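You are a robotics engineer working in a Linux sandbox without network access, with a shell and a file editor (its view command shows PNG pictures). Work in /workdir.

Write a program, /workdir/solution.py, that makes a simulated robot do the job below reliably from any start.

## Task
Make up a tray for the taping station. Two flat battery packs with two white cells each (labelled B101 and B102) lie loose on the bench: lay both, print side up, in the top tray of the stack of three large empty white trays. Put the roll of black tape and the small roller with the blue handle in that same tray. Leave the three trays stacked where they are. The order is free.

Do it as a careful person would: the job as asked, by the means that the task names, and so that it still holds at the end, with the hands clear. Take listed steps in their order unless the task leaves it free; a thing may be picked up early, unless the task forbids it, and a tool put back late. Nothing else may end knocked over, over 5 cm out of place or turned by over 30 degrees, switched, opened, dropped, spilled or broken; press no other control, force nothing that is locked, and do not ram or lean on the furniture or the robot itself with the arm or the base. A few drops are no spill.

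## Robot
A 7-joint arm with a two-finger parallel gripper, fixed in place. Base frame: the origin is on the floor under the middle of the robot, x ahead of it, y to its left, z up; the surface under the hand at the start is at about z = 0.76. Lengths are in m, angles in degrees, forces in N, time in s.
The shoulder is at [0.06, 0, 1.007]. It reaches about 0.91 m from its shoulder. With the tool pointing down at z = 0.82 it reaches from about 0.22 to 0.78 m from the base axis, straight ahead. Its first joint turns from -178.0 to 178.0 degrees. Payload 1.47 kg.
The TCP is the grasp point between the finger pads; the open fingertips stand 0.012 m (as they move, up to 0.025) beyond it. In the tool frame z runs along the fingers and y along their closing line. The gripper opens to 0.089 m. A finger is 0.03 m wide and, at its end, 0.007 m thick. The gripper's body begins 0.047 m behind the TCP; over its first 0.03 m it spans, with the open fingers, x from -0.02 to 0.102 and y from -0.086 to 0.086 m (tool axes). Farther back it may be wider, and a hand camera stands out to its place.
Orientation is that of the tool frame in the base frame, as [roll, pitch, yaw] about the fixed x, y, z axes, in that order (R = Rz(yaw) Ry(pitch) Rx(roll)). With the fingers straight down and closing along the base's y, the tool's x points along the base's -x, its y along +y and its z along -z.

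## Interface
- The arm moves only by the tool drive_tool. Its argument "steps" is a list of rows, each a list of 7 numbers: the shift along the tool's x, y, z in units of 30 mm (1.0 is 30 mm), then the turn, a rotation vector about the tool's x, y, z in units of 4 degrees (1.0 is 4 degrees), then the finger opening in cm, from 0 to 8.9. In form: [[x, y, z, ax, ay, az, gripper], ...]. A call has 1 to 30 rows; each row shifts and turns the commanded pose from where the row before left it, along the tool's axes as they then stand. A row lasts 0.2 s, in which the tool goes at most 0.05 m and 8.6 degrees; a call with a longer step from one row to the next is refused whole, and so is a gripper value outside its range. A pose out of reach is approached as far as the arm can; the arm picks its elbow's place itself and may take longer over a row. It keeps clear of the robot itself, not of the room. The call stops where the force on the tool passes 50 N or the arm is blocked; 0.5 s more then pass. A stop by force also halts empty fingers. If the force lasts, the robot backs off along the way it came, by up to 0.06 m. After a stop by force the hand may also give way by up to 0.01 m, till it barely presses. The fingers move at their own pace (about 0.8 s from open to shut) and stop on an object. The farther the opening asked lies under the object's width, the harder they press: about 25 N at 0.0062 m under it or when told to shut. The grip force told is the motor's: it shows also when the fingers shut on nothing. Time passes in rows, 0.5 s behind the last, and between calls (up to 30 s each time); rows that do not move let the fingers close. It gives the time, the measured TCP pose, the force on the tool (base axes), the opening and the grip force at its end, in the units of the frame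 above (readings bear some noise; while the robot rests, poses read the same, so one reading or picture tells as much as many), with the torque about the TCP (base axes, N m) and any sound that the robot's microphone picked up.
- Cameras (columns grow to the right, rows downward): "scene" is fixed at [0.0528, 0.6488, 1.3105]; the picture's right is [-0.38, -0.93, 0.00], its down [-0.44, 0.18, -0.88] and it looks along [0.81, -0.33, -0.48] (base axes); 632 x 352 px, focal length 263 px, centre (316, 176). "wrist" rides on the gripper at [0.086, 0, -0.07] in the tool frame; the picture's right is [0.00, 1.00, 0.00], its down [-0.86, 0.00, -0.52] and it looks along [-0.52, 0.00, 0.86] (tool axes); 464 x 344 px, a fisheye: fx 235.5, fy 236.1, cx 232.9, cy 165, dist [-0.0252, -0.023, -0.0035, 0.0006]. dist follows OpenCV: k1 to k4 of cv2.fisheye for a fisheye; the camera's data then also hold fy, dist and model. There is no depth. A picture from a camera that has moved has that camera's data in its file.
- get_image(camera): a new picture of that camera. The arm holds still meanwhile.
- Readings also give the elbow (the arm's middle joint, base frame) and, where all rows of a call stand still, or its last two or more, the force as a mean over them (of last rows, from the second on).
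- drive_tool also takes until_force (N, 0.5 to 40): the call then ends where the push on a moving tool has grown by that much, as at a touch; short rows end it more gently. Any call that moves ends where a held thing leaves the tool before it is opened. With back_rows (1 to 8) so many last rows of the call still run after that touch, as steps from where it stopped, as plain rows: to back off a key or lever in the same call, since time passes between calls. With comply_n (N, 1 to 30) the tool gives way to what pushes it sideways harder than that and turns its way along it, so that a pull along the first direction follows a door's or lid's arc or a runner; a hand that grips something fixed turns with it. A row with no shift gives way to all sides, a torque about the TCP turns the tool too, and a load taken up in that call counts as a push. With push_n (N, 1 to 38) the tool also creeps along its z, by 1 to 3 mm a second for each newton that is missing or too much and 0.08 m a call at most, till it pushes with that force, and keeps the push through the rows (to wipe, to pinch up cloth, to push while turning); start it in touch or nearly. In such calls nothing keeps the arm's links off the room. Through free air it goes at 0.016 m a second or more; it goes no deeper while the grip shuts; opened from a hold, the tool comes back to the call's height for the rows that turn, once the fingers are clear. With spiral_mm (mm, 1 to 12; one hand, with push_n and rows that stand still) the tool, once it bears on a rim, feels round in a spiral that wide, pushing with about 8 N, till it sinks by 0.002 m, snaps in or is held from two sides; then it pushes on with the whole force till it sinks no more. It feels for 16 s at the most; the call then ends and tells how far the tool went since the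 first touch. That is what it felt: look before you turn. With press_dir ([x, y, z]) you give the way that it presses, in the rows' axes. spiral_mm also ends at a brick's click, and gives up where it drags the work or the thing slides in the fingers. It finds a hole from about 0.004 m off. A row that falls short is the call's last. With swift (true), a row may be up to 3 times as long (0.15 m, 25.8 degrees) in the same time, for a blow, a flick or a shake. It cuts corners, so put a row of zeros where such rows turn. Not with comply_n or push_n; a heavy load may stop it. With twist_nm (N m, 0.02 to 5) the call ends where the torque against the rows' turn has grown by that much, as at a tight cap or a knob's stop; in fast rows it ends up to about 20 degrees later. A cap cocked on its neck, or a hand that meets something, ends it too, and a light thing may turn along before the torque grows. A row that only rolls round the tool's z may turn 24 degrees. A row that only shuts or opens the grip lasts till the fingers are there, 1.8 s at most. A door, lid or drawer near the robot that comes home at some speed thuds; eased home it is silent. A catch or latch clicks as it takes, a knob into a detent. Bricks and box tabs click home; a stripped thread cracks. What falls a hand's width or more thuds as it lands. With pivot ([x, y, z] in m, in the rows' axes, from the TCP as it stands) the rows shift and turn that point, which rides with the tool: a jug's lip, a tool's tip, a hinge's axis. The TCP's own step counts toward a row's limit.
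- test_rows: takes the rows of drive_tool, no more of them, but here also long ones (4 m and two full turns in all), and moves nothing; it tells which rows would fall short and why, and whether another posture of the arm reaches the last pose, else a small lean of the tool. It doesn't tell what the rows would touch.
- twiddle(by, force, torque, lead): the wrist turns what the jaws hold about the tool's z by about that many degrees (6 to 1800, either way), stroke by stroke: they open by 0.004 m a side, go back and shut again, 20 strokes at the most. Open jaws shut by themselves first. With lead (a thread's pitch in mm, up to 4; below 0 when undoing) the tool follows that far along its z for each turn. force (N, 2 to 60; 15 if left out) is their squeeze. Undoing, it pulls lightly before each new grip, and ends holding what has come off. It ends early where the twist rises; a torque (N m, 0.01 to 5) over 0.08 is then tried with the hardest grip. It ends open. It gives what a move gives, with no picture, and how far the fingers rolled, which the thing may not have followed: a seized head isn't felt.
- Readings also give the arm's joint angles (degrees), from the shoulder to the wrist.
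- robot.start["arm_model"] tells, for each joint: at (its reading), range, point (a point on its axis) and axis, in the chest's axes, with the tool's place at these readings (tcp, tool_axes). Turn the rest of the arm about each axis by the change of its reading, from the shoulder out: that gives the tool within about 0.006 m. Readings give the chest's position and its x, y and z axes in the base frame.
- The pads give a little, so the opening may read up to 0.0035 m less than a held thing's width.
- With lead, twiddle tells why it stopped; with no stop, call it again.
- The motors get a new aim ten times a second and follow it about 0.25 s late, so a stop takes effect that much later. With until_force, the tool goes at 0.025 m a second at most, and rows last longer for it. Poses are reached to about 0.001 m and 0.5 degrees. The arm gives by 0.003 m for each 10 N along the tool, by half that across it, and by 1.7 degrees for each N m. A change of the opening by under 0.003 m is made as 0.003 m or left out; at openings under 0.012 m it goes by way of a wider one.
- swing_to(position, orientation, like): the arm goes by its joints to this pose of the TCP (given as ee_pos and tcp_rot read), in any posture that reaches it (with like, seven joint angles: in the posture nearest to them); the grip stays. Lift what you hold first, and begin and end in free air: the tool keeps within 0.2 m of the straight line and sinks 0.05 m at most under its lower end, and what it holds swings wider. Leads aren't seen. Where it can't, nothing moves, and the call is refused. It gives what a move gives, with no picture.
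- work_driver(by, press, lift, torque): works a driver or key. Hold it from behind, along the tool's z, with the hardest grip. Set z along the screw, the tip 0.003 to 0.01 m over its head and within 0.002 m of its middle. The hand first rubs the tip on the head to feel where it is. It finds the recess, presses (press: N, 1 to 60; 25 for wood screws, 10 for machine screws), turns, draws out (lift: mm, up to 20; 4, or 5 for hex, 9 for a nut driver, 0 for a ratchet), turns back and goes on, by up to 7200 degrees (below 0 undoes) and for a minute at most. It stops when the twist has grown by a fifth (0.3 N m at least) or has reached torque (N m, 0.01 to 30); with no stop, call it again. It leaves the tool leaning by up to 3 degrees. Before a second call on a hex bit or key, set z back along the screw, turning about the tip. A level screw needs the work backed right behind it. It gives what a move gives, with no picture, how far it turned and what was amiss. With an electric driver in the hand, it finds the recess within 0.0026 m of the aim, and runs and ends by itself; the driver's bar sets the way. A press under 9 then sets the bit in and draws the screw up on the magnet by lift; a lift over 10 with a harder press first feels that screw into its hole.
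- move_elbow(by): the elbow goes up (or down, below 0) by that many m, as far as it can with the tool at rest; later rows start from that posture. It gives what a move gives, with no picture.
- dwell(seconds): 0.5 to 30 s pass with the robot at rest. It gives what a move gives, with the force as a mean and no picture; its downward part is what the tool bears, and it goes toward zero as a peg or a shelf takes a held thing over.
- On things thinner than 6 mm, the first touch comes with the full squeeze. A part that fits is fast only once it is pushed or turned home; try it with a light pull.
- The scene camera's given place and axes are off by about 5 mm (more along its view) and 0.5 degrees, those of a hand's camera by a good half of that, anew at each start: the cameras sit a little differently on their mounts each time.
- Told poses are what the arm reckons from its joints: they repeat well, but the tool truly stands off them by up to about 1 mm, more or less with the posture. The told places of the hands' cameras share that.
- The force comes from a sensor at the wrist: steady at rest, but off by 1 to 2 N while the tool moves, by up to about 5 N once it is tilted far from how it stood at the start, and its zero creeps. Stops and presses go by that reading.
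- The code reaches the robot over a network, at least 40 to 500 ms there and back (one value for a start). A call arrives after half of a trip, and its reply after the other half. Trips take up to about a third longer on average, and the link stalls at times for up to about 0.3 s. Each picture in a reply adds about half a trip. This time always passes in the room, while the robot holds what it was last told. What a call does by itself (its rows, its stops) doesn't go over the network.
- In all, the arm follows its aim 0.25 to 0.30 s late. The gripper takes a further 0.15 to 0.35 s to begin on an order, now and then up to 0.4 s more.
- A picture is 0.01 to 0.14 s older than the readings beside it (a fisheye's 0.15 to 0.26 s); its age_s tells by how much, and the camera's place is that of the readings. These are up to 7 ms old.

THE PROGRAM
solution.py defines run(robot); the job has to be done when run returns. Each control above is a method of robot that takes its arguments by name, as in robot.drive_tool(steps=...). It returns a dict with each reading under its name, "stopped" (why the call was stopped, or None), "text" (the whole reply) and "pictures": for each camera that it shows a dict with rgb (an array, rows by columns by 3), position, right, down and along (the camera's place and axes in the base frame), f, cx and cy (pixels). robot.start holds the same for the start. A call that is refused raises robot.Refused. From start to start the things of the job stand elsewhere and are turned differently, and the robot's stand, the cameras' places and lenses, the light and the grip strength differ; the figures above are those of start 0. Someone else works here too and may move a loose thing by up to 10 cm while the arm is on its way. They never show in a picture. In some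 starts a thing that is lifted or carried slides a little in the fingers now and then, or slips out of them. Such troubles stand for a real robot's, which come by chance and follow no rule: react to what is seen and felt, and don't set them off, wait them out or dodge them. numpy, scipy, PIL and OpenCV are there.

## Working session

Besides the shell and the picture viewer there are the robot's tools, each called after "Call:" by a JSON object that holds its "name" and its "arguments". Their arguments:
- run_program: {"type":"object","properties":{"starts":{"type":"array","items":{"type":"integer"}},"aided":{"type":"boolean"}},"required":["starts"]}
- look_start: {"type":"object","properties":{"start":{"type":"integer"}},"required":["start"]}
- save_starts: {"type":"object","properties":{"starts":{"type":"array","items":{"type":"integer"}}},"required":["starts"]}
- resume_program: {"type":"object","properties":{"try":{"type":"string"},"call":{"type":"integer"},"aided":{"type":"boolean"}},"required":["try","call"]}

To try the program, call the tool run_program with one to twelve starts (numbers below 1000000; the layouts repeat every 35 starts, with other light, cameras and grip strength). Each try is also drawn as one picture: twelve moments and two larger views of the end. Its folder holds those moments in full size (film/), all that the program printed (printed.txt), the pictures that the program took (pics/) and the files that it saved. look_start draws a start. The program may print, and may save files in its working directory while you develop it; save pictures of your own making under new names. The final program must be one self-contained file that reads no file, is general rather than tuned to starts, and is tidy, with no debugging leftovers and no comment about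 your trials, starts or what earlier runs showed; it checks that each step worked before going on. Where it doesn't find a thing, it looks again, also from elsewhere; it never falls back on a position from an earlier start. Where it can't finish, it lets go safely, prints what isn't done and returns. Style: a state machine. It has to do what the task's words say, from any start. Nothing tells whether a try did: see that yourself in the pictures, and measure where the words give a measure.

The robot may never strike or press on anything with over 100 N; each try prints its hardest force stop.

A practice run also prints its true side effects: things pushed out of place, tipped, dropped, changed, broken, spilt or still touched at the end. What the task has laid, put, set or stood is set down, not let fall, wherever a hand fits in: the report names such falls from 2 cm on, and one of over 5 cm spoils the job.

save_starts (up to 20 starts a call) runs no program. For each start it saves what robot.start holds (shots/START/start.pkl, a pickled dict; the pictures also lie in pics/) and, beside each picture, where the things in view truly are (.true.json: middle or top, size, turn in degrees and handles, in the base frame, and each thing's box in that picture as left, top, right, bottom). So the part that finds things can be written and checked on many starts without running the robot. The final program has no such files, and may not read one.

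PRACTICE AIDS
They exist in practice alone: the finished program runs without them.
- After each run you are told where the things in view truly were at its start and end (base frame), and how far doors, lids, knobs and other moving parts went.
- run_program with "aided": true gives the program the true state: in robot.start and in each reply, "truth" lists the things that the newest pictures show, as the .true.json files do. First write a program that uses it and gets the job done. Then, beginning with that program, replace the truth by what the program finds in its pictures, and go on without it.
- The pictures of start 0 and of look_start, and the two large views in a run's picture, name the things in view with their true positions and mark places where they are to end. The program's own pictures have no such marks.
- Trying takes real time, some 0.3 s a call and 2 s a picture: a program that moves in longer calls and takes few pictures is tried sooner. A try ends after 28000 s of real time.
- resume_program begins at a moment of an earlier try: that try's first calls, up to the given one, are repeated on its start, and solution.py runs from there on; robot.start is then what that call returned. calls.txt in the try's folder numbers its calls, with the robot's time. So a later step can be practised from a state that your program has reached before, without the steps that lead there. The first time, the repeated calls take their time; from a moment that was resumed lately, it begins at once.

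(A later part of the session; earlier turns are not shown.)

```bash
cd /workdir && cat p3_push.py; cat dbg.py; cat slip.py; cat ed.py
```

```text
# ---------------------------------------------------------------- planning

SPARE_REACH = 0.01
LEANS = rad([0, 15, 30, 45])
UTMOST_LEANS = rad([55, 65])
OVERHANG = 0.032
EDGE_OPENING = 0.03
RUN_UP = 0.06
LEVEL_HOVER = 0.17
RAKE_OPENING = 0.06
LANDING_GAP = 0.012
LANE_PITCH = 0.02
LANES = LANE_PITCH * np.arange(-35, 36)


def standing(foot, azimuth, lean, opening):
    """The pose from above in which the fingertips' lowest edge is at the foot."""
    axes = from_above(azimuth, lean)
    return foot - axes @ [-FINGER_HALF_WIDTH, 0.0, tip_length(opening)], axes


def astride(point, azimuth, lean, width):
    """The pose from above in which the pads hold a low thing at this point of the surface."""
    heel = FINGER_HALF_WIDTH * (1 - lean / rad(45))
    return standing(point - heel * heading(azimuth) + 0.002 * UP, azimuth, lean, width)


def raised(pose, by):
    return pose[0] + by * UP, pose[1]


def finger_marks(point, azimuth, opening):
    """Points that outline both fingers, seen from above."""
    return np.array([point + x * heading(azimuth) + side * (opening / 2 + y) * heading(azimuth + np.pi / 2)
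                     for x, y in [(-0.015, 0.007), (0.0, 0.014), (0.015, 0.007)] for side in (1, -1)])


def edge_pose(arm, point, azimuth):
    """The level pose with the fingertips at a point of the bench's edge, the camera outward."""
    axes = from_side(azimuth, 0.0, 1 if point[0] < arm.shoulder[0] else -1)
    return at_height(point, PACK.height / 2) - tip_length(EDGE_OPENING) * axes[:, 2], axes


def open_lanes(arm):
    """For each lane to the edge, whether the level hand gets to its end beside the robot's stand."""
    middle, axes = arm.in_bench(STAND_MIDDLE, np.eye(3))
    stand = Outline(middle, azimuth_of(axes[:, 0]), STAND_HALF)

    def is_open(u):
        before, there = (edge_pose(arm, np.array([u, v, 0.0]), np.pi / 2) for v in (-RUN_UP, 0.0))
        return (stand.distance(np.linspace(before[0], before[0] - 0.32 * AWAY, 7)).min() > 0.08
                and arm.spare_reach(*there) > 2 * SPARE_REACH
                and all(arm.postures(*raised(before, height)) for height in (0.0, LEVEL_HOVER)))

    return np.array([abs(u) > TRAY.half[0] + PACK.half[0] + 0.05 and is_open(u) for u in LANES])


def as_point(number):
    return np.stack([number.real, number.imag, np.zeros(np.shape(number))], axis=-1)


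class PushPlanner:
    """Finds strokes that bring a pack over the edge, lead first. Places and turns are complex numbers."""

    GYRATION = 0.085
    SLANT = rad(10)
    LENGTHS = 0.015 * np.arange(11)
    SCATTER = 0.25
    SQUARE = rad(8)
    FAR_LEAN = rad(45)
    PITCH = 0.005
    BEAM = 100

    def __init__(self, arm, obstacles, lanes, lead_end=1):
        self.arm = arm
        self.shoulder = complex(*arm.shoulder[:2])
        u, v = lattice((1.2, 0.5), self.PITCH)
        self.corner = complex(u[0, 0], v[0, 0])
        self.room_map = clearance(as_point(u + 1j * v), obstacles)
        self.upright_reach, self.leaning_reach = self._reach(0.0), self._reach(self.FAR_LEAN)
        self.lane_gaps = LANE_PITCH * np.where(lanes, 1 - ndimage.distance_transform_edt(lanes),
                                               ndimage.distance_transform_edt(~lanes))
        long, short = PACK.half
        contacts = [(x - 1j * short, 1j) for x in (-0.074, -0.04, 0.0, 0.04, 0.074)]
        contacts += [(lead_end * x + 1j * short, -1j) for x in (-0.074, -0.04, 0.0, 0.04)]
        contacts += [(side * long + 1j * y, -side) for side in (1, -1) for y in (-0.027, 0.0, 0.027)]
        strokes = [(*contact, slant) for contact in contacts for slant in (0.0, self.SLANT, -self.SLANT)]
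        contact, self.normal, slant = np.array(strokes).T[..., None]
        force = self.normal * np.exp(1j * slant)
        rate = (contact.conj() * force).imag / self.GYRATION ** 2
        travel = self.LENGTHS / np.abs(force + 1j * rate * contact)
        self.slants = np.abs(slant[:, 0])
        self.turns = np.exp(1j * rate * travel)
        self.shifts = force * travel * np.exp(0.5j * rate * travel) * np.sinc(rate * travel / (2 * np.pi))
        self.fingers = self.shifts + self.turns * (contact - FINGER_THICKNESS * self.normal)
        self.fingers[:, :1] -= LANDING_GAP * self.normal
        border = Outline(np.zeros(3), 0.0, PACK.half).border() @ [1, 1j, 0]
        self.border = np.append(border, np.add(LEAD_MIDDLE, LEAD_HALF) @ [lead_end, 1j])

    def _reach(self, lean):
        under = at_height(self.arm.shoulder, 0.0)
        return max(radius for radius in np.arange(0.4, 1.0, 0.01)
                   if self.arm.spare_reach(*standing(under + radius * RIGHT, 0.0, lean, 0.0)) > SPARE_REACH)

    def _room(self, places):
        cell = (places - self.corner) / self.PITCH + 0.5 + 0.5j
        rows, columns = self.room_map.shape
        return self.room_map[np.clip(cell.imag.astype(int), 0, rows - 1), np.clip(cell.real.astype(int), 0, columns - 1)]

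    def _borders(self, places, turns):
        return places[..., None] + turns[..., None] * self.border

    def _pack_room(self, places, turns):
        return self._room(self._borders(places, turns)).min(axis=-1)

    def _off_lane(self, places):
        """How far the places are from an open lane; below zero among the open lanes."""
        return np.interp(places.real, LANES, self.lane_gaps)

    def _lined_up(self, places, turns, slack=0.0):
        """Whether one straight pull with two fingers brings the pack over the edge from there."""
        landing = places + 1j * (PACK.half[1] + LANDING_GAP)
        good = (np.abs(np.angle(-turns)) < self.SQUARE) & (self._off_lane(places) < slack)
        good &= places.imag > PACK.half[1] - OVERHANG
        for i in np.flatnonzero(good):
            lane = np.linspace(places[i], places[i].real + 0.02j, 5)
            good[i] = (self._pack_room(lane, np.full(5, turns[i])).min() > 0.015 - slack
                       and self._room(landing[i] + np.array([0.045, -0.045]) + [[0], [0.03j]]).min() > 0.012 - slack
                       and self._rake_lean(landing[i], slack) is not None)
        return good

    def _rake_lean(self, landing, slack):
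        for lean in LEANS:
            pose = standing(as_point(landing), np.pi / 2, lean, RAKE_OPENING)
            if self.arm.spare_reach(*pose) > 2 * SPARE_REACH - slack:
                return lean
        return None

    def can_take(self, pack, edge):
        overhang = edge - pack.point(0.0, PACK.half[1])[1]
        return (overhang > OVERHANG - 0.007 and abs(wrap(pack.yaw - np.pi)) < 1.3 * self.SQUARE
                and self._off_lane(complex(*pack.middle[:2])) < 0.02)

    def next_stroke(self, pack, edge):
        """The next stroke's opening, its poses from the landing on, and where it should leave the pack."""
        place, facing = np.array([complex(*pack.middle[:2])]), np.exp([1j * pack.yaw])
        if self._lined_up(place, facing, slack=0.01)[0]:
            landing = place[0] + 1j * (PACK.half[1] + LANDING_GAP)
            lean = self._rake_lean(landing, 0.01)
            end = landing.real + 1j * (edge - OVERHANG + 2 * PACK.half[1] + 0.002 * np.tan(lean))
            poses = [standing(as_point(foot), np.pi / 2, lean, RAKE_OPENING) for foot in (landing, end)]
            return RAKE_OPENING, poses, Outline(as_point(end - 1j * PACK.half[1]), np.pi, PACK.half)
        for margin in (0.015, 0.003):
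            stroke = self._search(place, facing, margin)
            if stroke is not None:
                after = Outline(as_point(place[0] + facing[0] * self.shifts[tuple(stroke)]),
                                pack.yaw + np.angle(self.turns[tuple(stroke)]), PACK.half)
                return 0.0, self._poses(place[0], facing[0], *stroke), after
        raise Setback("no way to push the pack to the edge")

    def nudge(self, pack, trespass):
        """The poses of the stroke, on a side that rests on the tray's walls, that best gets the pack off them.

        trespass tells for points how far they lie beyond the foot of those walls."""
        place, facing = complex(*pack.middle[:2]), np.exp(1j * pack.yaw)
        corners = self._borders(place + facing * self.shifts, facing * self.turns)[..., :-1]
        fingers = place + facing * self.fingers
        costs = np.linalg.norm(np.maximum(trespass(as_point(corners)) + 0.012, 0), axis=-1)
        costs += 0.002 * np.arange(costs.shape[1]) + 0.03 * self.slants[:, None]
        usable = trespass(as_point(fingers[:, :1])) > LANDING_GAP + FINGER_THICKNESS - 0.006
        costs = np.where(usable & (np.abs(fingers - self.shoulder) < self.leaning_reach), costs, np.inf)[:, 1:6]
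        if np.isinf(costs.min()):
            raise Setback("no way to push the pack off the tray's walls")
        contact, length = np.unravel_index(costs.argmin(), costs.shape)
        return self._poses(place, facing, contact, length + 1)

    def _poses(self, place, facing, contact, length):
        feet = as_point(place + facing * self.fingers[contact, :length + 1])
        bearing = self.arm.bearing(feet.mean(axis=0))
        if np.abs(feet @ [1, 1j, 0] - self.shoulder).max() > self.upright_reach:
            # A leaning face tends to ride up on the pack: lean least to pull and most to push away.
            outward = unit(feet[1] - feet[0]) @ heading(bearing)
            for lean in rad([10, 20, 30, 37, 45] if outward < -0.3 else [45] if outward < 0.6 else [52]):
                poses = [standing(foot, bearing, lean, 0.0) for foot in feet]
                if min(self.arm.spare_reach(*pose) for pose in poses) > SPARE_REACH:
                    break
            return poses
        along = np.unwrap(np.angle(1j * facing * self.normal[contact] * self.turns[contact, :length + 1]))
        along += wrap(along.mean() - bearing, np.pi) + bearing - along.mean()
        return [standing(foot - FINGER_HALF_WIDTH * heading(azimuth), azimuth, 0.0, 0.0)
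                for foot, azimuth in zip(feet, along)]

    def _search(self, places, turns, margin):
        """Beam search over strokes; gives the contact and the length of the best plan's first one."""
        costs, firsts = np.zeros(1), None
        for _ in range(9):
            start, facing = places[:, None, None], turns[:, None, None]
            places, turns = start + facing * self.shifts, facing * self.turns
            fingers = start + facing * self.fingers
            across = 1j * FINGER_HALF_WIDTH * turns * self.normal
            room, radius = self._pack_room(places, turns), np.abs(fingers - self.shoulder)
            good = room > np.minimum(margin, room[..., :1] - self.PITCH / 2)
            good &= places.imag - self.SCATTER * self.LENGTHS > np.minimum(0.03, start.imag - 0.005)
            good &= np.minimum(self._room(fingers + across), self._room(fingers - across)) > margin + 0.008
            good &= radius < self.leaning_reach
            good = np.logical_and.accumulate(good, axis=-1)
            good[..., 0] = False
            parent, contact, length = np.nonzero(good)
            leaning = np.maximum.accumulate(radius, axis=-1)[good] > self.upright_reach
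            places, turns = places[good], turns[good]
            costs = (costs[parent] + 0.03 * length + 0.3 * leaning + self.slants[contact]
                     + 0.3 * (fingers[parent, contact, 0].imag < 0.015) + 10 * np.maximum(0.03 - room[good], 0)
                     + 10 * np.maximum(0.005 - self._borders(places, turns).imag.min(axis=-1), 0))
            firsts = np.column_stack([contact, length]) if firsts is None else firsts[parent]
            askew = np.abs(np.angle(-turns))
            order = np.argsort(costs + 2 * askew + 12 * np.maximum(self._off_lane(places) + 0.015, 0)
                               + 6 * np.maximum(np.abs(places + 0.06j - self.shoulder) - self.upright_reach, 0))
            cells = np.column_stack([places.real / 0.02, places.imag / 0.02, np.angle(-turns) / 0.15]).round()
            kept = order[np.sort(np.unique(cells[order], axis=0, return_index=True)[1])]
            places, turns, costs, firsts = places[kept], turns[kept], costs[kept], firsts[kept]
            done = self._lined_up(places, turns)
            if done.any():
                return firsts[done.argmax()]
            if not len(kept):
                break
            places, turns = places[:self.BEAM], turns[:self.BEAM]
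        return None


# ---- DEV ONLY
import pickle as _pk
_LOG=open('log.txt','w');_PICS=[];_T={'t':0,'n':0,'truth':None}
def _log(*a):
    print(f"[{_T['n']} {_T['t']:.0f}s]",*[np.round(x,4).tolist() if isinstance(x,(np.ndarray,float)) else _o(x) if isinstance(x,Outline) else x for x in a],file=_LOG,flush=True)
def _o(o): return f"({o.middle[0]*1000:.0f},{o.middle[1]*1000:.0f},{np.degrees(wrap(o.yaw)):.0f}d)"
class _R:
    def __init__(s,r): s._r=r;s.start=r.start;s.Refused=r.Refused
    def __getattr__(s,n):
        f=getattr(s._r,n)
        def g(**k):
            try: d=f(**k)
            except s.Refused as e: _log('   REFUSED',n,np.round(k.get('like',0)),str(e)[:60]);raise
            _T['n']+=1;_T['t']=d.get('time_s',_T['t'])
            if n=='get_image': _T['truth']=d.get('truth')
            if d.get('stopped') and ('as much as' not in d['stopped'] or k.get('until_force',0)>5): _log('   stop',n,d['stopped'][:70],d.get('ee_pos'),d.get('ft_force'),d.get('opening'))
            if 'sound' in d.get('text','').lower() or 'thud' in d.get('text',''): _log('   SOUND',[l for l in d['text'].split('\n') if 'ound' in l or 'thud' in l])
            return d
        return g
def _inhand(s,tag):
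    if not _T['truth']: return
    T=s.robot.get_image(camera='wrist')['truth'];n={PACK:'plain battery pack',TAPE:'insulating tape',ROLLER:'tape roller'}[s.kind]
    for t in T:
        p,R=s.arm.in_bench(np.array(t['centre']),spin(rad(t['yaw']))) if t['name']==n else (np.ones(3)*9,0)
        if np.linalg.norm(p-s.arm.place)<0.12: _log('  inhand',tag,((p-s.arm.place)@s.arm.axes*1000).round(),'at',(p*1000).round(),round(np.degrees(azimuth_of(R[:,0]))),'tilt',t['tilt'],np.degrees(s.arm.joints).round())
_ps=PushPlanner._poses
def _poses(s,place,facing,contact,length):
    _log('  stroke',int(contact),int(length));return _ps(s,place,facing,contact,length)
PushPlanner._poses=_poses
def _wrap(name):
    f=getattr(Job,name)
    def g(s,*a,**k):
        if name in _ST and name not in('look_close','push'): _log(name.upper())
        if name in('let_down','release','lay_down'): _inhand(s,name)
        try: r=f(s,*a,**k)
        except Setback as e:
            if name in _ST: _log('  SETBACK',str(e),np.degrees(s.arm.joints).round(),s.arm.place)
            raise
        if name=='view':
            _PICS.append(dict(n=_T['n'],pic=r.lens,origin=s.arm.origin,frame=s.arm.frame,place=s.arm.place,axes=s.arm.axes,opening=s.arm.opening,offset=s.camera_offset.copy(),white=r.white,truth=_T['truth'],tray=s.tray and (s.tray.middle,s.tray.yaw),thing=s.thing and (s.thing.middle,s.thing.yaw)))
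        if name in('look_close','take_stock'):
            _log('  seen',*([s.thing] if name=='look_close' else [s.tray,*[f"{NAMES[k]}{_o(o)}" for k in s.stowed for o in s.stowed[k]]]))
            if _T['truth']:
                L=[]
                for t in _T['truth']:
                    if t['name'] in('plain battery pack','insulating tape','tape roller','large tray'):
                        p,R=s.arm.in_bench(np.array(t['centre']),spin(rad(t['yaw'])))
                        if np.linalg.norm((p-(s.thing.middle if name=='look_close' else s.tray.middle))[:2])<(0.04 if name=='look_close' else 0.33): L.append(f"{t['name'].split()[-1]}({p[0]*1000:.0f},{p[1]*1000:.0f},{np.degrees(azimuth_of(R[:,0])):.0f}d z{p[2]*1000:.0f} t{t['tilt']})")
                _log('  true',*L)
        if name=='push' and r is State.LOOK_CLOSE: _log('  want',s.thing,'lean',round(np.degrees(np.arccos(min(1,-s.arm.axes[2,2])))),'open',s.arm.grip)
        if name=='touch_down': _log('  early',r)
        if name=='grip': _log('  opening',s.arm.opening,s.arm.place,np.degrees(s.arm.joints).round())
        if name=='search': _log('  loose',*s.loose,'clutter',*[_o(c)+str(np.round(c.half,2)) for c in s.clutter])
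        if name=='measure_bench': _log('  tray',s.tray,s.arm.origin,s.camera_offset,s.white)
        return r
    setattr(Job,name,g)
_ST=[x.name.lower() for x in State if x is not State.DONE]
for _n in _ST+['view','touch_down','grip']: _wrap(_n)
def run(robot):
    try: Job(_R(robot)).run()
    finally: _pk.dump(_PICS,open('views.pkl','wb'))


# ---- DEV ONLY: one forced mishap per try, to practise the recovery
import hashlib as _h
_RNG=None;_MODE=None
def _drop(s):
    a=s.arm;a.least_hold=None;_log('  FORCED at',a.place,NAMES[s.kind]);a.set_grip(0.089 if s.kind is not PACK else 0.012)
    s.robot.dwell(seconds=1.0);a.set_grip(0.089);raise Dropped('forced')
_sd=Job.set_down
def _set_down(s):
    if s.kind not in _MODE: return _sd(s)
    _MODE.remove(s.kind)
    R=s.route[:-1];P=[]
    for (p,A),(q,B) in zip(R,R[1:]):
        for f in np.linspace(0,1,5,endpoint=False): P.append((p+f*(q-p),A@turn(f*turn_vector(A.T@B))))
    d=[s.tray.distance(p+0.022*A[:,2]) for p,A in P]
    C=[i for i in range(len(P)) if (-0.005<d[i]<0.02 if s.kind is TAPE else -0.03<d[i]<0.03)] or [len(P)//2]
    k=_RNG.choice(C);s.arm.glide(R[:k//5+1]+[P[k]],0.035,rad(8));_drop(s)
Job.set_down=_set_down
_ld=Job.lay_down
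def _lay_down(s):
    a=s.arm
    if 'flip' in _MODE and (s.stowed[PACK] or _RNG.random()<0.5):
        _MODE.remove('flip');s.turn_over();a.glide([raised(s.refuge,0.03)]);s.let_down(s.refuge,0.0);_log('  FORCED flip');raise Dropped('forced flip')
    if PACK not in _MODE or not(s.stowed[PACK] or _RNG.random()<0.5): return _ld(s)
    _MODE.remove(PACK)
    def swing(*x,**k):
        a.glide([(np.array([np.sign(a.place[0])*_RNG.uniform(0.08,0.22),a.place[1]+0.02,a.place[2]]),a.axes)]);_drop(s)
    a.swing=swing
    try: return _ld(s)
    finally: del a.swing
Job.lay_down=_lay_down
_run=run
def run(robot):
    global _RNG,_MODE
    _RNG=np.random.default_rng(int(_h.md5(robot.start['pictures']['wrist']['rgb'].tobytes()).hexdigest()[:8],16))
    _MODE=[TAPE,ROLLER,PACK if _RNG.random()<0.7 else 'flip'];_run(robot)
def sub(f,a,b,n=1):
    s=open(f).read();assert s.count(a)>=1,(f,a);open(f,'w').write(s.replace(a,b) if n==0 else s.replace(a,b,n))
P1,P2,P3,P4='p1_base.py','p2_vision.py','p3_push.py','p4_job.py'
def between(f,a,b,new):
    s=open(f).read();i=s.index(a);j=s.index(b,i);open(f,'w').write(s[:i]+new+s[j:])
```

```bash
cd /workdir && sed -n 1,420p p4_job.py
```

```text
# ---------------------------------------------------------------- the job

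WANTED = {ROLLER: 1, TAPE: 1, PACK: 2}
NAMES = {ROLLER: "roller", TAPE: "roll of tape", PACK: "battery pack"}
GRIP_WIDTH = {ROLLER: 0.017, TAPE: 0.062, PACK: 0.0055}
SEAT_SLACK = 0.006
HOVER = 0.07
CARRY_LOW = 0.025
CARRY_HIGH = 0.07
CARRY_LINE = 0.17
GATE = TRAY.half[0] + PACK.half[0] + 0.05
FOLDED = 0.46
BERTH = (-0.023, 0.035)
TRAY_REACH = 0.85
SURVEY_AZIMUTHS = (0.2, 0.9, -0.5, 0.55, -0.15, 1.4, -1.2)
SEARCH_PLACES = [(0.4, 0.13), (-0.36, 0.13), (0.0, 0.05), (0.62, 0.1), (-0.5, 0.08), (0.3, 0.33), (-0.3, 0.33)]
MOST_SETBACKS = 12
MOST_CORRECTIONS = 8
MOST_STEPS = 400


class State(Enum):
    FIND_TRAY = auto()
    MEASURE_BENCH = auto()
    TAKE_STOCK = auto()
    SEARCH = auto()
    LOOK_CLOSE = auto()
    PICK_UP = auto()
    SET_DOWN = auto()
    TOPPLE = auto()
    PUSH = auto()
    NUDGE = auto()
    TAKE_AT_EDGE = auto()
    TURN_OVER = auto()
    LAY_DOWN = auto()
    RECOVER = auto()
    PARK = auto()
    DONE = auto()


class Job:
    """The state machine: each state is the method of its name, which returns the next state."""

    def __init__(self, robot):
        self.robot, self.arm = robot, Arm(robot)
        self.camera_offset, self.white = np.zeros(3), None
        self.tray = self.lanes = None
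        self.edge = self.level = 0.0
        self.stowed = {kind: [] for kind in WANTED}
        self.loose, self.clutter, self.failed_grips = [], [], []
        self.survey, self.search_places = cycle(SURVEY_AZIMUTHS), list(SEARCH_PLACES)
        self.kind = self.thing = self.route = self.refuge = self.overreach = None
        self.setbacks, self.corrections, self.doubted = Counter(), Counter(), False

    def run(self):
        state = State.FIND_TRAY
        for _ in range(MOST_STEPS):
            try:
                state = getattr(self, state.name.lower())()
            except Setback as setback:
                print(f"{state.name}: {setback}")
                self.setbacks[self.kind] += 1
                state = State.DONE if state is State.PARK else State.RECOVER
            if state is State.DONE:
                break
        faults = [f"a {NAMES[kind]} is not in the tray" for kind in WANTED for _ in range(self.lacking(kind))]
        faults += [f"the {NAMES[kind]} does not lie flat in the tray" for kind, _ in self.astray()]
        print(f"Not done: {'; '.join(faults)}." if faults else "The tray is made up.")

    # ---- what is known

    def lacking(self, kind):
        return max(WANTED[kind] - len(self.stowed[kind]), 0)

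    def worth_trying(self, kind):
        return self.setbacks[kind] < MOST_SETBACKS * WANTED.get(kind, 1)

    def chores(self):
        return [kind for kind in WANTED if self.lacking(kind) and self.worth_trying(kind)]

    def pockets(self):
        """The floors of the far and the near pocket."""
        return [self.tray.part((0.0, side * POCKET_OFFSET), POCKET_HALF, TRAY_FLOOR) for side in (1, -1)]

    def berths(self):
        """The places kept for the packs that are still to come."""
        return [pocket.part(BERTH, PACK.half) for pocket in self.pockets()
                if all(pocket.distance(pack.middle) > 0 for pack in self.stowed[PACK])]

    def kept_free(self):
        """The berths, and before each the room for the lead and the fingers."""
        return [part for berth in self.berths() for part in (berth, berth.part((-0.03, -0.07), (0.06, 0.04)))]

    def in_tray(self):
        return sum(self.stowed.values(), [])

    def seated(self, kind, thing):
        foot = replace(thing, half=(0.075, 0.006)) if kind is ROLLER else thing
        return min(pocket.distance(foot.border()).max() for pocket in self.pockets()) < SEAT_SLACK

    def astray(self):
        """What lies on the tray's walls, on something else or in a pack's way, as (kind, thing)."""
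        def in_the_way(thing):
            others = [other for other in self.in_tray() if other is not thing]
            return clearance(thing.border(), others + self.kept_free()).min() < -0.006

        return [(kind, thing) for kind in sorted(WANTED, key=lambda kind: kind is not self.kind)
                for thing in self.stowed[kind]
                if not self.seated(kind, thing) or kind is not PACK and in_the_way(thing)]

    def take_up(self, kind, thing):
        """Make it the thing to work on, at about the height at which it must lie where it is."""
        if self.tray.distance(thing.middle) < 0:
            level = TRAY_FLOOR if self.seated(kind, thing) else ON_WALLS
        else:
            level = TRAY_RIM / 2 if self.tray.distance(thing.border()).min() < -0.004 else 0.0
        self.kind, self.thing = kind, replace(thing, middle=at_height(thing.middle, level))

    def ground(self, points):
        """The greatest height of the bench, the tray and the packs in it under the points."""
        inside = self.tray.part((0.0, 0.0), np.add(POCKET_HALF, (0.0, POCKET_OFFSET)))
        return np.select([clearance(points, self.stowed[PACK]) < 0, clearance(points, self.pockets()) < -0.002,
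                          inside.distance(points) < -0.002, self.tray.distance(points) < 0],
                         [TRAY_FLOOR + PACK.height, TRAY_FLOOR, TRAY_DIVIDER, TRAY_RIM], 0.0).max()

    def obstacles(self):
        others = [other for other in self.loose + self.in_tray() + self.clutter
                  if np.linalg.norm((other.middle - self.thing.middle)[:2]) > 0.03]
        return [self.tray, *others] if self.thing.on_bench else others

    def back_of_bench(self):
        """The station's equipment stands behind the tray's middle; the work is done before it."""
        return Outline((self.tray.middle[1] + 1.0) * AWAY, 0.0, (2.0, 1.0))

    # ---- looking and getting about

    def view(self):
        picture = self.robot.get_image(camera="wrist")["pictures"]["wrist"]
        white = np.percentile(picture["rgb"], 97) if self.white is None else self.white
        return View(picture, self.arm, self.camera_offset, white)

    def travel(self, pose, then=()):
        """Swing the empty hand to the pose, over the things and well out from the shoulder."""
        arm, via = self.arm, []
        for point in np.linspace(arm.place, pose[0], 5)[[1, 3]]:
            radius = max(np.linalg.norm((point - arm.shoulder)[:2]), 0.42)
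            via.append(at_height(arm.shoulder + radius * heading(arm.bearing(point)), max(point[2], 0.15)))
        arm.swing(arm.posture_for(pose, then), via)

    def look_at(self, target, height, azimuth=None):
        azimuth = self.arm.bearing(target) if azimuth is None else azimuth
        for tilt in np.arange(0.0, 1.0, 0.15):
            axes = from_above(azimuth, 0.35 + tilt)
            place = at_height(target, height) - height * np.tan(tilt) * heading(azimuth) - axes @ CAMERA_MOUNT
            if self.arm.spare_reach(place, axes) > 2 * SPARE_REACH:
                self.travel((place, axes))
                self.arm.set_grip(FULLY_OPEN)
                return self.view()
        raise Setback("the place is too far to look at")

    def sight_tray(self, target, azimuth):
        view = self.look_at(target - 0.045 * heading(azimuth), 0.45, azimuth)
        for tray in view.find(TRAY, Outline(target, azimuth, (0.11, 0.11)), in_sight=0.6):
            self.tray = Outline(tray.middle, azimuth - np.pi / 2 + wrap(tray.yaw - azimuth + np.pi / 2, np.pi), TRAY.half)
            return view
        raise Setback("the tray is not in sight")

    def make_sure_it_is_there(self):
        """A last look before the hand goes down; after one doubt, the fresh close look is trusted."""
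        self.doubted = not self.doubted and self.view().misses(self.kind, self.thing)
        if self.doubted:
            raise Setback(f"the {NAMES[self.kind]} is no longer where it was seen")

    def touch_down(self, expected, force=2.5):
        """Lower the hand till it touches; gives how far above the expected height of the TCP that was."""
        arm = self.arm
        for height, step in [(expected + 0.007, 0.005), (expected - 0.012, 0.0015)]:
            if arm.place[2] > height and arm.glide([(at_height(arm.place, height), arm.axes)], step, touch=force):
                return arm.place[2] - expected
        raise Setback("nothing was felt under the hand")

    def hover_before(self, opening, poses):
        self.travel(raised(poses[0], HOVER), poses)
        self.arm.set_grip(opening)

    def descend(self, pose):
        if self.arm.glide([pose], 0.005, touch=3.5) and self.arm.place[2] > pose[0][2] + 0.003:
            raise Setback("the fingers came down on something")

    def stroke(self, poses):
        """Push along the poses, back off and rise; a stroke that meets resistance is cut short."""
        arm = self.arm
        self.setbacks[self.kind] += arm.glide(poses, 0.005, rad(3), touch=14.0)
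        back = 0.004 * unit(poses[-2][0] - poses[-1][0])
        arm.glide([(arm.place + back + rise * UP, arm.axes) for rise in (0.001, HOVER)])

    # ---- states: getting to know the place

    def find_tray(self):
        arm = self.arm
        azimuth = next(self.survey) - azimuth_of(arm.frame[:, 0])
        self.travel((at_height(arm.shoulder, 0.38) + 0.4 * heading(azimuth), from_above(azimuth, 0.7)))
        view = self.view()
        for tray in view.find(TRAY, Outline(at_height(view.place, 0.0), 0.0, (0.6, 0.6)), in_sight=0.6):
            inside = view.patch(tray.part((0.0, 0.0), (0.11, 0.16), TRAY_FLOOR), 0.004) @ GREY
            empty = np.nanpercentile(inside, 2) > 0.6 * np.nanmedian(inside)
            if empty and np.linalg.norm((tray.middle - arm.shoulder)[:2]) < TRAY_REACH:
                bearing = arm.bearing(tray.middle)
                arm.move_frame(tray.middle, bearing + wrap(tray.yaw + np.pi / 2 - bearing, np.pi) - np.pi / 2)
                return State.MEASURE_BENCH
        raise Setback("no stack of empty trays is in sight from here")

    def measure_bench(self):
        """Calibrate the camera over the white tray, then tie the frame to the bench's front edge."""
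        arm = self.arm
        view = self.look_at(0.02 * AWAY, 0.22, np.pi / 2)
        floor = view.patch(Outline(TRAY_FLOOR * UP + 0.1 * AWAY, 0.0, (0.1, 0.05)), 0.004)
        self.white = np.nanmedian(floor, axis=(0, 1)) * view.white
        for _ in range(4):
            self.camera_offset += View(view.lens, arm, self.camera_offset, self.white).camera_offset(arm)
        if np.linalg.norm(self.camera_offset) > 0.015:
            self.camera_offset = np.zeros(3)
        view = self.sight_tray(np.zeros(3), np.pi / 2)
        tray, self.tray = self.tray, None
        edge = view.front_edge(-0.39, -0.21)
        if edge is None:
            raise Setback("the bench's edge is not in sight")
        angle = np.arctan(edge[1])
        depth = (tray.middle - edge(0.0) * AWAY) @ heading(angle + np.pi / 2)
        arm.move_frame(tray.middle - depth * heading(angle + np.pi / 2), angle)
        self.tray = Outline(depth * AWAY, tray.yaw - angle, TRAY.half)
        self.lanes = open_lanes(arm)
        return State.SEARCH

    def take_stock(self):
        view = self.sight_tray(self.tray.middle, self.tray.yaw + np.pi / 2)
        floor = self.tray.part((0.0, 0.0), TRAY.half, TRAY_FLOOR)
        walls = self.tray.part((0.0, -0.02), np.add(TRAY.half, (0.08, 0.02)), ON_WALLS)
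        for kind, count in WANTED.items():
            found = [thing for thing in view.find(kind, floor) if self.seated(kind, thing)]
            for thing in view.find(kind, walls, in_sight=0.6):
                if self.tray.distance(thing.border()).min() < -0.004 and clearance(thing.middle, found) > 0:
                    found.append(thing)
            self.stowed[kind] = found[:count]
        for kind, thing in self.astray():
            if self.corrections[kind] < MOST_CORRECTIONS:
                self.corrections[kind] += 1
                self.stowed[kind].remove(thing)
                self.take_up(kind, thing)
                return State.LOOK_CLOSE
        return State.SEARCH if self.chores() else State.PARK

    def loose_things(self, view, target, half):
        area = Outline(at_height(target, 0.0), 0.0, half)
        found = {kind: [thing for thing in view.find(kind, area, in_sight=0.7)
                        if self.tray.distance(thing.middle) > -0.01][:self.lacking(kind)]
                 for kind in WANTED if self.lacking(kind)}
        self.loose = sum(found.values(), [])
        return found

    def sees_upended_tape(self, view, target):
        """A roll that slipped at the rim may stand on its edge beside the tray."""
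        area = Outline(at_height(target, 0.0), 0.0, (0.27, 0.17))
        for roll in view.find(UPENDED_TAPE, area) if self.setbacks[TAPE] else []:
            if 0 < self.tray.distance(roll.middle) < 0.1:
                self.kind, self.thing = TAPE, roll
                return True
        return False

    def search(self):
        """Look the bench over, part by part; the small things go first, as they hinder the pushing."""
        self.kind = None
        for place in list(self.search_places):
            view = self.look_at(at_height(place, 0.0), 0.42)
            found = self.loose_things(view, place, (0.3, 0.2))
            self.clutter, self.edge = view.clutter([self.tray, *self.loose]), 0.0
            for kind in self.chores():
                if found[kind]:
                    self.take_up(kind, found[kind][0])
                    self.search_places.sort(key=lambda other: other != place)
                    return State.LOOK_CLOSE
                if kind is TAPE and self.sees_upended_tape(view, place):
                    return State.TOPPLE
        self.setbacks.update({kind: MOST_SETBACKS * WANTED[kind] // 3 for kind in self.chores()})
        return State.TAKE_STOCK

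    def locate(self, view):
        """Find the thing anew, near where it was seen or left; it may lie higher than was thought."""
        for rise in (0.0, 0.01):
            for thing in view.find(self.kind, Outline(self.thing.middle + rise * UP, 0.0, (0.11, 0.11)), in_sight=0.7):
                if clearance(thing.middle, self.stowed[self.kind]) > 0:
                    self.take_up(self.kind, thing)
                    return True
        return False

    def look_close(self):
        target = self.thing.middle
        view = self.look_at(target, 0.24 + target[2])
        if not self.locate(view):
            if self.kind is TAPE and self.sees_upended_tape(view, target):
                return State.TOPPLE
            raise Setback(f"the {NAMES[self.kind]} is not in sight")
        if self.thing.middle[2] != target[2]:
            self.locate(view)
        if np.linalg.norm(self.thing.middle - target) > 0.05:
            return State.LOOK_CLOSE
        self.loose_things(view, target, (0.22, 0.18))
        edge = view.front_edge(-0.02, 0.02)
        if edge is not None and view.place[1] > -0.02 and abs(edge[1]) < 0.015:
            self.edge = edge(self.thing.middle[0])
        if self.kind is PACK:
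            return State.PUSH if self.thing.on_bench else State.NUDGE
        return State.PICK_UP

    # ---- states: the tape and the roller

    def free_spots(self, behind, end_for_end):
        """Grip points in the tray, each with the hand's azimuth, those with the most room first."""
        kind, options = self.kind, []
        taken = self.in_tray() + [pack.part(LEAD_MIDDLE, LEAD_HALF) for pack in self.stowed[PACK]]
        for slant in rad([0, 20, -20]) if kind is TAPE else rad([0, 90, -90]):
            azimuth = self.tray.yaw + np.pi / 2 + slant
            body = Outline(behind * heading(azimuth), azimuth + end_for_end, kind.half, kind.rounding).border()
            fingers = finger_marks(np.zeros(3), azimuth, GRIP_WIDTH[kind])
            for pocket, packs_pass in zip(self.pockets(), (False, bool(self.berths()))):
                points = pocket.point(*lattice(pocket.half, 0.002)).reshape(-1, 1, 3)
                both = points + np.vstack([body, fingers])
                room = np.minimum(np.minimum(-pocket.distance(both), clearance(both, taken)).min(axis=1),
                                  clearance(points + body, self.kept_free()).min(axis=1) - 0.003)
                merit = np.minimum(room, 0.009) - 0.02 * np.linalg.norm(points[:, 0] - self.arm.shoulder, axis=1)
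                options.append((0.006 * abs(slant) + 0.008 * packs_pass - merit.max(),
                                points[merit.argmax(), 0], azimuth))
        return [option[1:] for option in sorted(options, key=lambda option: option[0])]

    def grips(self):
        """Ways to take the thing as (point, azimuth, opening), the best first."""
        thing, options = self.thing, []
        bearing = self.arm.bearing(thing.middle)
        if self.kind is TAPE:
            ways = [(0.0, bearing, skew, FULLY_OPEN) for skew in rad(range(-90, 91, 10))]
        else:
            ways = [(along, thing.yaw + half_turn, skew, 0.034 + 0.05 * abs(skew))
                    for along in (-0.008, -0.03, -0.052) for half_turn in (0.0, np.pi)
                    for skew in rad(range(-50, 51, 10))]
        for along, azimuth, skew, opening in ways:
            azimuth = bearing + wrap(azimuth + skew - bearing)
            sweep = Outline(thing.point(along, 0.0), azimuth, (FINGER_HALF_WIDTH, opening / 2 + FINGER_THICKNESS))
            point = at_height(sweep.middle, self.ground(sweep.point(*lattice(sweep.half, 0.003))))
            marks = finger_marks(point, azimuth, opening)
            cost = (abs(skew) + 6 * abs(along) + 0.2 * abs(azimuth - bearing) + 0.5 * max(-np.sin(azimuth), 0)
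                    + 100 * max(0.006 - clearance(marks, self.obstacles()).min(), 0)
                    + 5 * max(-self.back_of_bench().distance(marks).min(), 0) * (point[2] == 0)
                    + 60 * max(point[2] - thing.middle[2], 0)
                    + 0.4 * sum(abs(wrap(azimuth - tried)) < 0.25 for tried in self.failed_grips))
            options.append((cost, point, azimuth, opening))
        options.sort(key=lambda option: option[0])
        return [option[1:] for option in options if option[0] < options[0][0] + 1.5]

    def route_to(self, spot, point, azimuths, lean, overhang):
        """The poses from the point, in over the near pocket, to the spot; low while clear of the tray."""
        entry = np.array([np.clip(point[0], -0.09, 0.09), CARRY_LINE, 0.0])
        corners = [point, spot] if self.thing.on_tray else [point, entry, spot]
        route = []
        for under, azimuth in zip(along_line(corners, 13), np.linspace(*azimuths, 13)):
            height = np.interp(self.tray.distance(under) - overhang, [0.04, 0.1], [CARRY_HIGH, CARRY_LOW])
            route.append(astride(at_height(under, height), azimuth, lean, GRIP_WIDTH[self.kind]))
        return [*route, astride(spot, azimuths[1], lean, GRIP_WIDTH[self.kind])]

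    def plan_carry(self):
        """The opening, the gripping pose and the route to the tray; the hand keeps its lean all the way."""
        arm, thing, width = self.arm, self.thing, GRIP_WIDTH[self.kind]
        for leans, (point, azimuth, opening) in product((LEANS, UTMOST_LEANS), self.grips()):
            leans = [lean for lean in leans if arm.spare_reach(*astride(point, azimuth, lean, width)) > SPARE_REACH]
            if not leans:
                continue
            forward = np.cos(azimuth - thing.yaw) > 0
            behind = np.linalg.norm((thing.middle - point)[:2]) * (1 if forward else -1)
            for (spot, final), lean in product(self.free_spots(behind, 0.0 if forward else np.pi)[:4], leans):
                pose = astride(point, azimuth, lean, width)
                route = self.route_to(spot, point, (azimuth, final), lean, thing.half[0] + abs(behind))
                if all(SPARE_REACH < arm.spare_reach(*step) < FOLDED for step in route) and any(
                        arm.follow(joints, route) is not None for _, joints in arm.postures(*pose)):
                    return opening, pose, route
        raise Setback(f"the {NAMES[self.kind]} is out of reach")

    def grip(self):
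        arm, width = self.arm, GRIP_WIDTH[self.kind]
        arm.set_grip(0.0)
        if not max(width - 0.007, 0.0015) < arm.opening < width + 0.005:
            raise Setback(f"the fingers did not get the {NAMES[self.kind]}")
        arm.least_hold = arm.opening / 2

    def pick_up(self):
        opening, pose, self.route = self.plan_carry()
        self.failed_grips.append(azimuth_of(pose[1][:, 0]))
        self.travel(raised(pose, HOVER), [pose, *self.route])
        self.make_sure_it_is_there()
        self.arm.set_grip(opening)
        self.descend(pose)
        self.refuge = pose
        self.grip()
        self.failed_grips.clear()
        return State.SET_DOWN

    def set_down(self):
        self.arm.glide(self.route[:-1], 0.035, rad(8))
        self.release(self.route[-1])
        return State.TAKE_STOCK

    def release(self, pose):
        arm = self.arm
        self.touch_down(pose[0][2])
        arm.least_hold = self.refuge = None
        arm.set_grip(min(arm.opening + 0.008, FULLY_OPEN))
        arm.shift(0.025 * UP, step=0.006)
        arm.shift((HOVER - 0.025) * UP)

    def topple(self):
```

```bash
cd /workdir && sed -n 421,900p p4_job.py
```

```text
        """Push the upended roll over, away from the tray."""
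        roll = self.thing
        self.setbacks[TAPE] += 1
        outward = max(heading(roll.yaw), -heading(roll.yaw),
                      key=lambda way: self.tray.distance(roll.middle + 0.01 * way))
        bearing = self.arm.bearing(roll.middle)
        azimuth = bearing + wrap(roll.yaw + np.pi / 2 - bearing, np.pi)
        poses = [astride(at_height(roll.middle + way * outward, TRAY_RIM + 0.004), azimuth, 0.0, 0.0)
                 for way in (-0.05, 0.04)]
        self.hover_before(0.0, poses)
        self.descend(poses[0])
        self.stroke(poses)
        return State.TAKE_STOCK

    # ---- states: the packs

    def planner(self):
        obstacles = [self.back_of_bench(), *self.obstacles()]
        return PushPlanner(self.arm, obstacles, self.lanes, -1 if self.thing.overturned else 1)

    def push(self):
        planner = self.planner()
        if planner.can_take(self.thing, self.edge):
            return State.TAKE_AT_EDGE
        opening, poses, expected = planner.next_stroke(self.thing, self.edge)
        self.hover_before(opening, poses)
        self.make_sure_it_is_there()
        place, axes = poses[0]
        if (place + axes @ [-FINGER_HALF_WIDTH, 0.0, tip_length(opening)])[1] > self.edge + 0.008:
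            level = self.touch_down(place[2])
            if level > 0.004:
                raise Setback("the fingers came down on something")
            self.level = level
        else:
            self.descend(raised(poses[0], self.level + 0.001))
        self.stroke([raised(pose, self.level + 0.001) for pose in poses])
        self.thing = expected
        return State.LOOK_CLOSE

    def nudge(self):
        """A pack on the tray's walls is pushed into a pocket or, if it is mostly outside, back on the bench."""
        pack = self.thing
        if pack.on_tray:
            trespass = min(self.pockets(), key=lambda pocket: pocket.distance(pack.middle)).distance
        else:
            def trespass(points):
                return -self.tray.distance(points)
        poses = self.planner().nudge(pack, trespass)
        tips = np.array([place + tip_length(0.0) * axes[:, 2] for place, axes in poses])
        swept = tips[:, None] + Outline(np.zeros(3), 0.0, (0.02, 0.02), 0.02).border()
        poses = [raised(pose, max(self.ground(swept), TRAY_DIVIDER) + 0.002) for pose in poses]
        self.hover_before(0.0, poses)
        self.descend(poses[0])
        self.stroke(poses)
        return State.TAKE_STOCK

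    def holding(self, far_edge, azimuth, dip):
        """The pose that has the middle of the held pack's far edge at that point."""
        axes = from_side(azimuth, dip, np.sign(self.arm.axes[2, 1]))
        return far_edge - self.overreach * axes[:, 2] + PACK.height / 2 * np.cos(dip) * UP, axes

    def take_at_edge(self):
        arm, pack = self.arm, self.thing
        azimuth = wrap(pack.yaw - np.pi / 2)
        inward = heading(azimuth)
        place, axes = edge_pose(arm, pack.middle - inward * (pack.middle[1] - self.edge) / inward[1], azimuth)
        axes = axes @ spin(np.pi * pack.overturned)
        before, beyond = (place - RUN_UP * inward, axes), (place + 0.006 * inward, axes)
        try:
            arm.set_grip(EDGE_OPENING)
            self.travel(raised(before, LEVEL_HOVER), [before, beyond])
            if not arm.can_glide([before, beyond]):
                raise Setback("the level hand has no room at this part of the edge")
        except Setback:
            self.lanes &= np.abs(LANES - pack.middle[0]) > 0.035
            raise
        arm.glide([raised(before, 0.09)])
        self.make_sure_it_is_there()
        arm.glide([before])
        if arm.glide([(place - 0.008 * inward, axes)], 0.005, touch=3.0):
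            raise Setback("the fingers met the pack's side")
        arm.glide([beyond], 0.0015, touch=2.5)
        arm.glide([(at_height(arm.place - 0.002 * inward, place[2]), axes)])
        self.grip()
        self.overreach = (pack.middle - arm.place) @ inward + PACK.half[1]
        self.refuge = self.holding(np.array([pack.middle[0], CARRY_LINE, 0.0]), np.pi / 2, rad(45))
        return State.TURN_OVER if pack.overturned else State.LAY_DOWN

    def turn_over(self):
        """A pack that has fallen print side down is rolled half round in the hand."""
        arm = self.arm
        arm.glide([(arm.place + 0.13 * UP, arm.axes @ spin(-np.sign(arm.joints[6]) * angle))
                   for angle in rad([0, 90, 180])])
        self.refuge = (self.refuge[0], self.refuge[1] @ spin(np.pi))
        return State.LAY_DOWN

    def lay_down(self):
        """Carry the pack low along the bench, up before the tray and in over the near pocket."""
        arm, berth = self.arm, self.berths()[0]
        azimuth = berth.yaw + np.pi / 2
        far_edge = berth.point(0.0, PACK.half[1])
        for dip in rad([45, 52, 59, 66]):
            pose = self.holding(far_edge - 0.015 * heading(azimuth), azimuth, dip)
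            drawn_back = (pose[0] - 0.06 * heading(azimuth) - 0.04 * UP, pose[1])
            if arm.spare_reach(*drawn_back) < FOLDED:
                break
        above = raised(pose, 0.045)
        start, axes = raised(self.refuge, CARRY_LOW)
        gate = np.array([np.clip(start[0], -GATE, GATE), start[1], above[0][2]])
        arm.glide([(arm.place + 0.012 * UP, arm.axes), (start, axes), (at_height(gate, start[2]), axes), (gate, axes)],
                  0.02, rad(6))
        entry = next((point for point in np.linspace([above[0][0], *gate[1:]], above[0], 12)
                      if arm.spare_reach(point, arm.axes) < FOLDED - 0.02), above[0])
        arm.swing(arm.posture_for(above, [pose, drawn_back], nearness=0.5), [entry], stiffness=(6, 6, 6), tolerance=0.008)
        self.let_down(pose, 0.015)
        return State.TAKE_STOCK

    def stand_on_edge(self, pose, advance):
        """Stand the held pack on its far edge; if it has slid out, the loosened fingers follow it down."""
        arm, axes = self.arm, pose[1]
        forward, dip = unit(at_height(axes[:, 2], 0.0)), np.arcsin(-axes[2, 2])
        early = self.touch_down(pose[0][2], force=1.5)
        ahead = arm.place + np.clip(advance - early / np.tan(dip), -advance, 1.5 * advance) * forward
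        arm.glide([(arm.place + 0.002 * UP, axes), (ahead + 0.002 * UP, axes), (ahead, axes)], 0.005)
        arm.least_hold = self.refuge = None
        if early > 0.004:
            arm.set_grip(0.012)
            arm.shift(early / np.sin(dip) * axes[:, 2], step=0.003, touch=2.0)

    def let_down(self, pose, advance):
        """Stand the pack on its far edge, lower its near edge on the lower finger and draw that out."""
        self.stand_on_edge(pose, advance)
        arm, axes = self.arm, pose[1]
        forward, dip = unit(at_height(axes[:, 2], 0.0)), np.arcsin(-axes[2, 2])
        opening = 0.012 + OVERHANG * np.tan(dip - rad(12))
        arm.set_grip(opening)
        floor = pose[0][2] - self.overreach * np.sin(dip) - PACK.height / 2 * np.cos(dip)
        far_edge = at_height(arm.place + (arm.place[2] - floor) / np.tan(dip) * forward, floor)
        lower_tip = axes @ [0.0, -np.sign(axes[2, 1]) * opening / 2, tip_length(opening)]
        arm.glide([(far_edge - back * forward + height * UP - lower_tip, axes)
                   for back, height in [(0.068, 0.03), (0.086, 0.01), (0.11, 0.008)]], 0.004)
        arm.shift(HOVER * UP - 0.015 * forward)

    # ---- states: trouble and the end

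    def recover(self):
        """Put back what is held, get the hand clear and look again."""
        arm = self.arm
        if self.setbacks[self.kind] > 3 * MOST_SETBACKS or not self.worth_trying(None):
            return State.PARK
        if arm.least_hold is not None:
            arm.glide([(at_height(self.refuge[0], arm.place[2]), self.refuge[1])])
            if self.kind is PACK:
                self.let_down(self.refuge, 0.0)
            else:
                self.release(self.refuge)
        elif arm.grip == 0.0:
            arm.set_grip(min(arm.opening + 0.012, FULLY_OPEN))
        if arm.axes[2, 2] > -0.1 and arm.place[2] < 0.01:
            arm.shift(-0.05 * arm.axes[:, 2])
        clear = LEVEL_HOVER + 0.06 * arm.axes[2, 2]
        if arm.place[2] < clear:
            arm.shift((clear - arm.place[2]) * UP)
        return State.FIND_TRAY if self.tray is None else State.TAKE_STOCK

    def park(self):
        if self.arm.place[2] < 0.2:
            self.arm.shift(0.1 * UP)
        return State.DONE


def run(robot):
    Job(robot).run()
```

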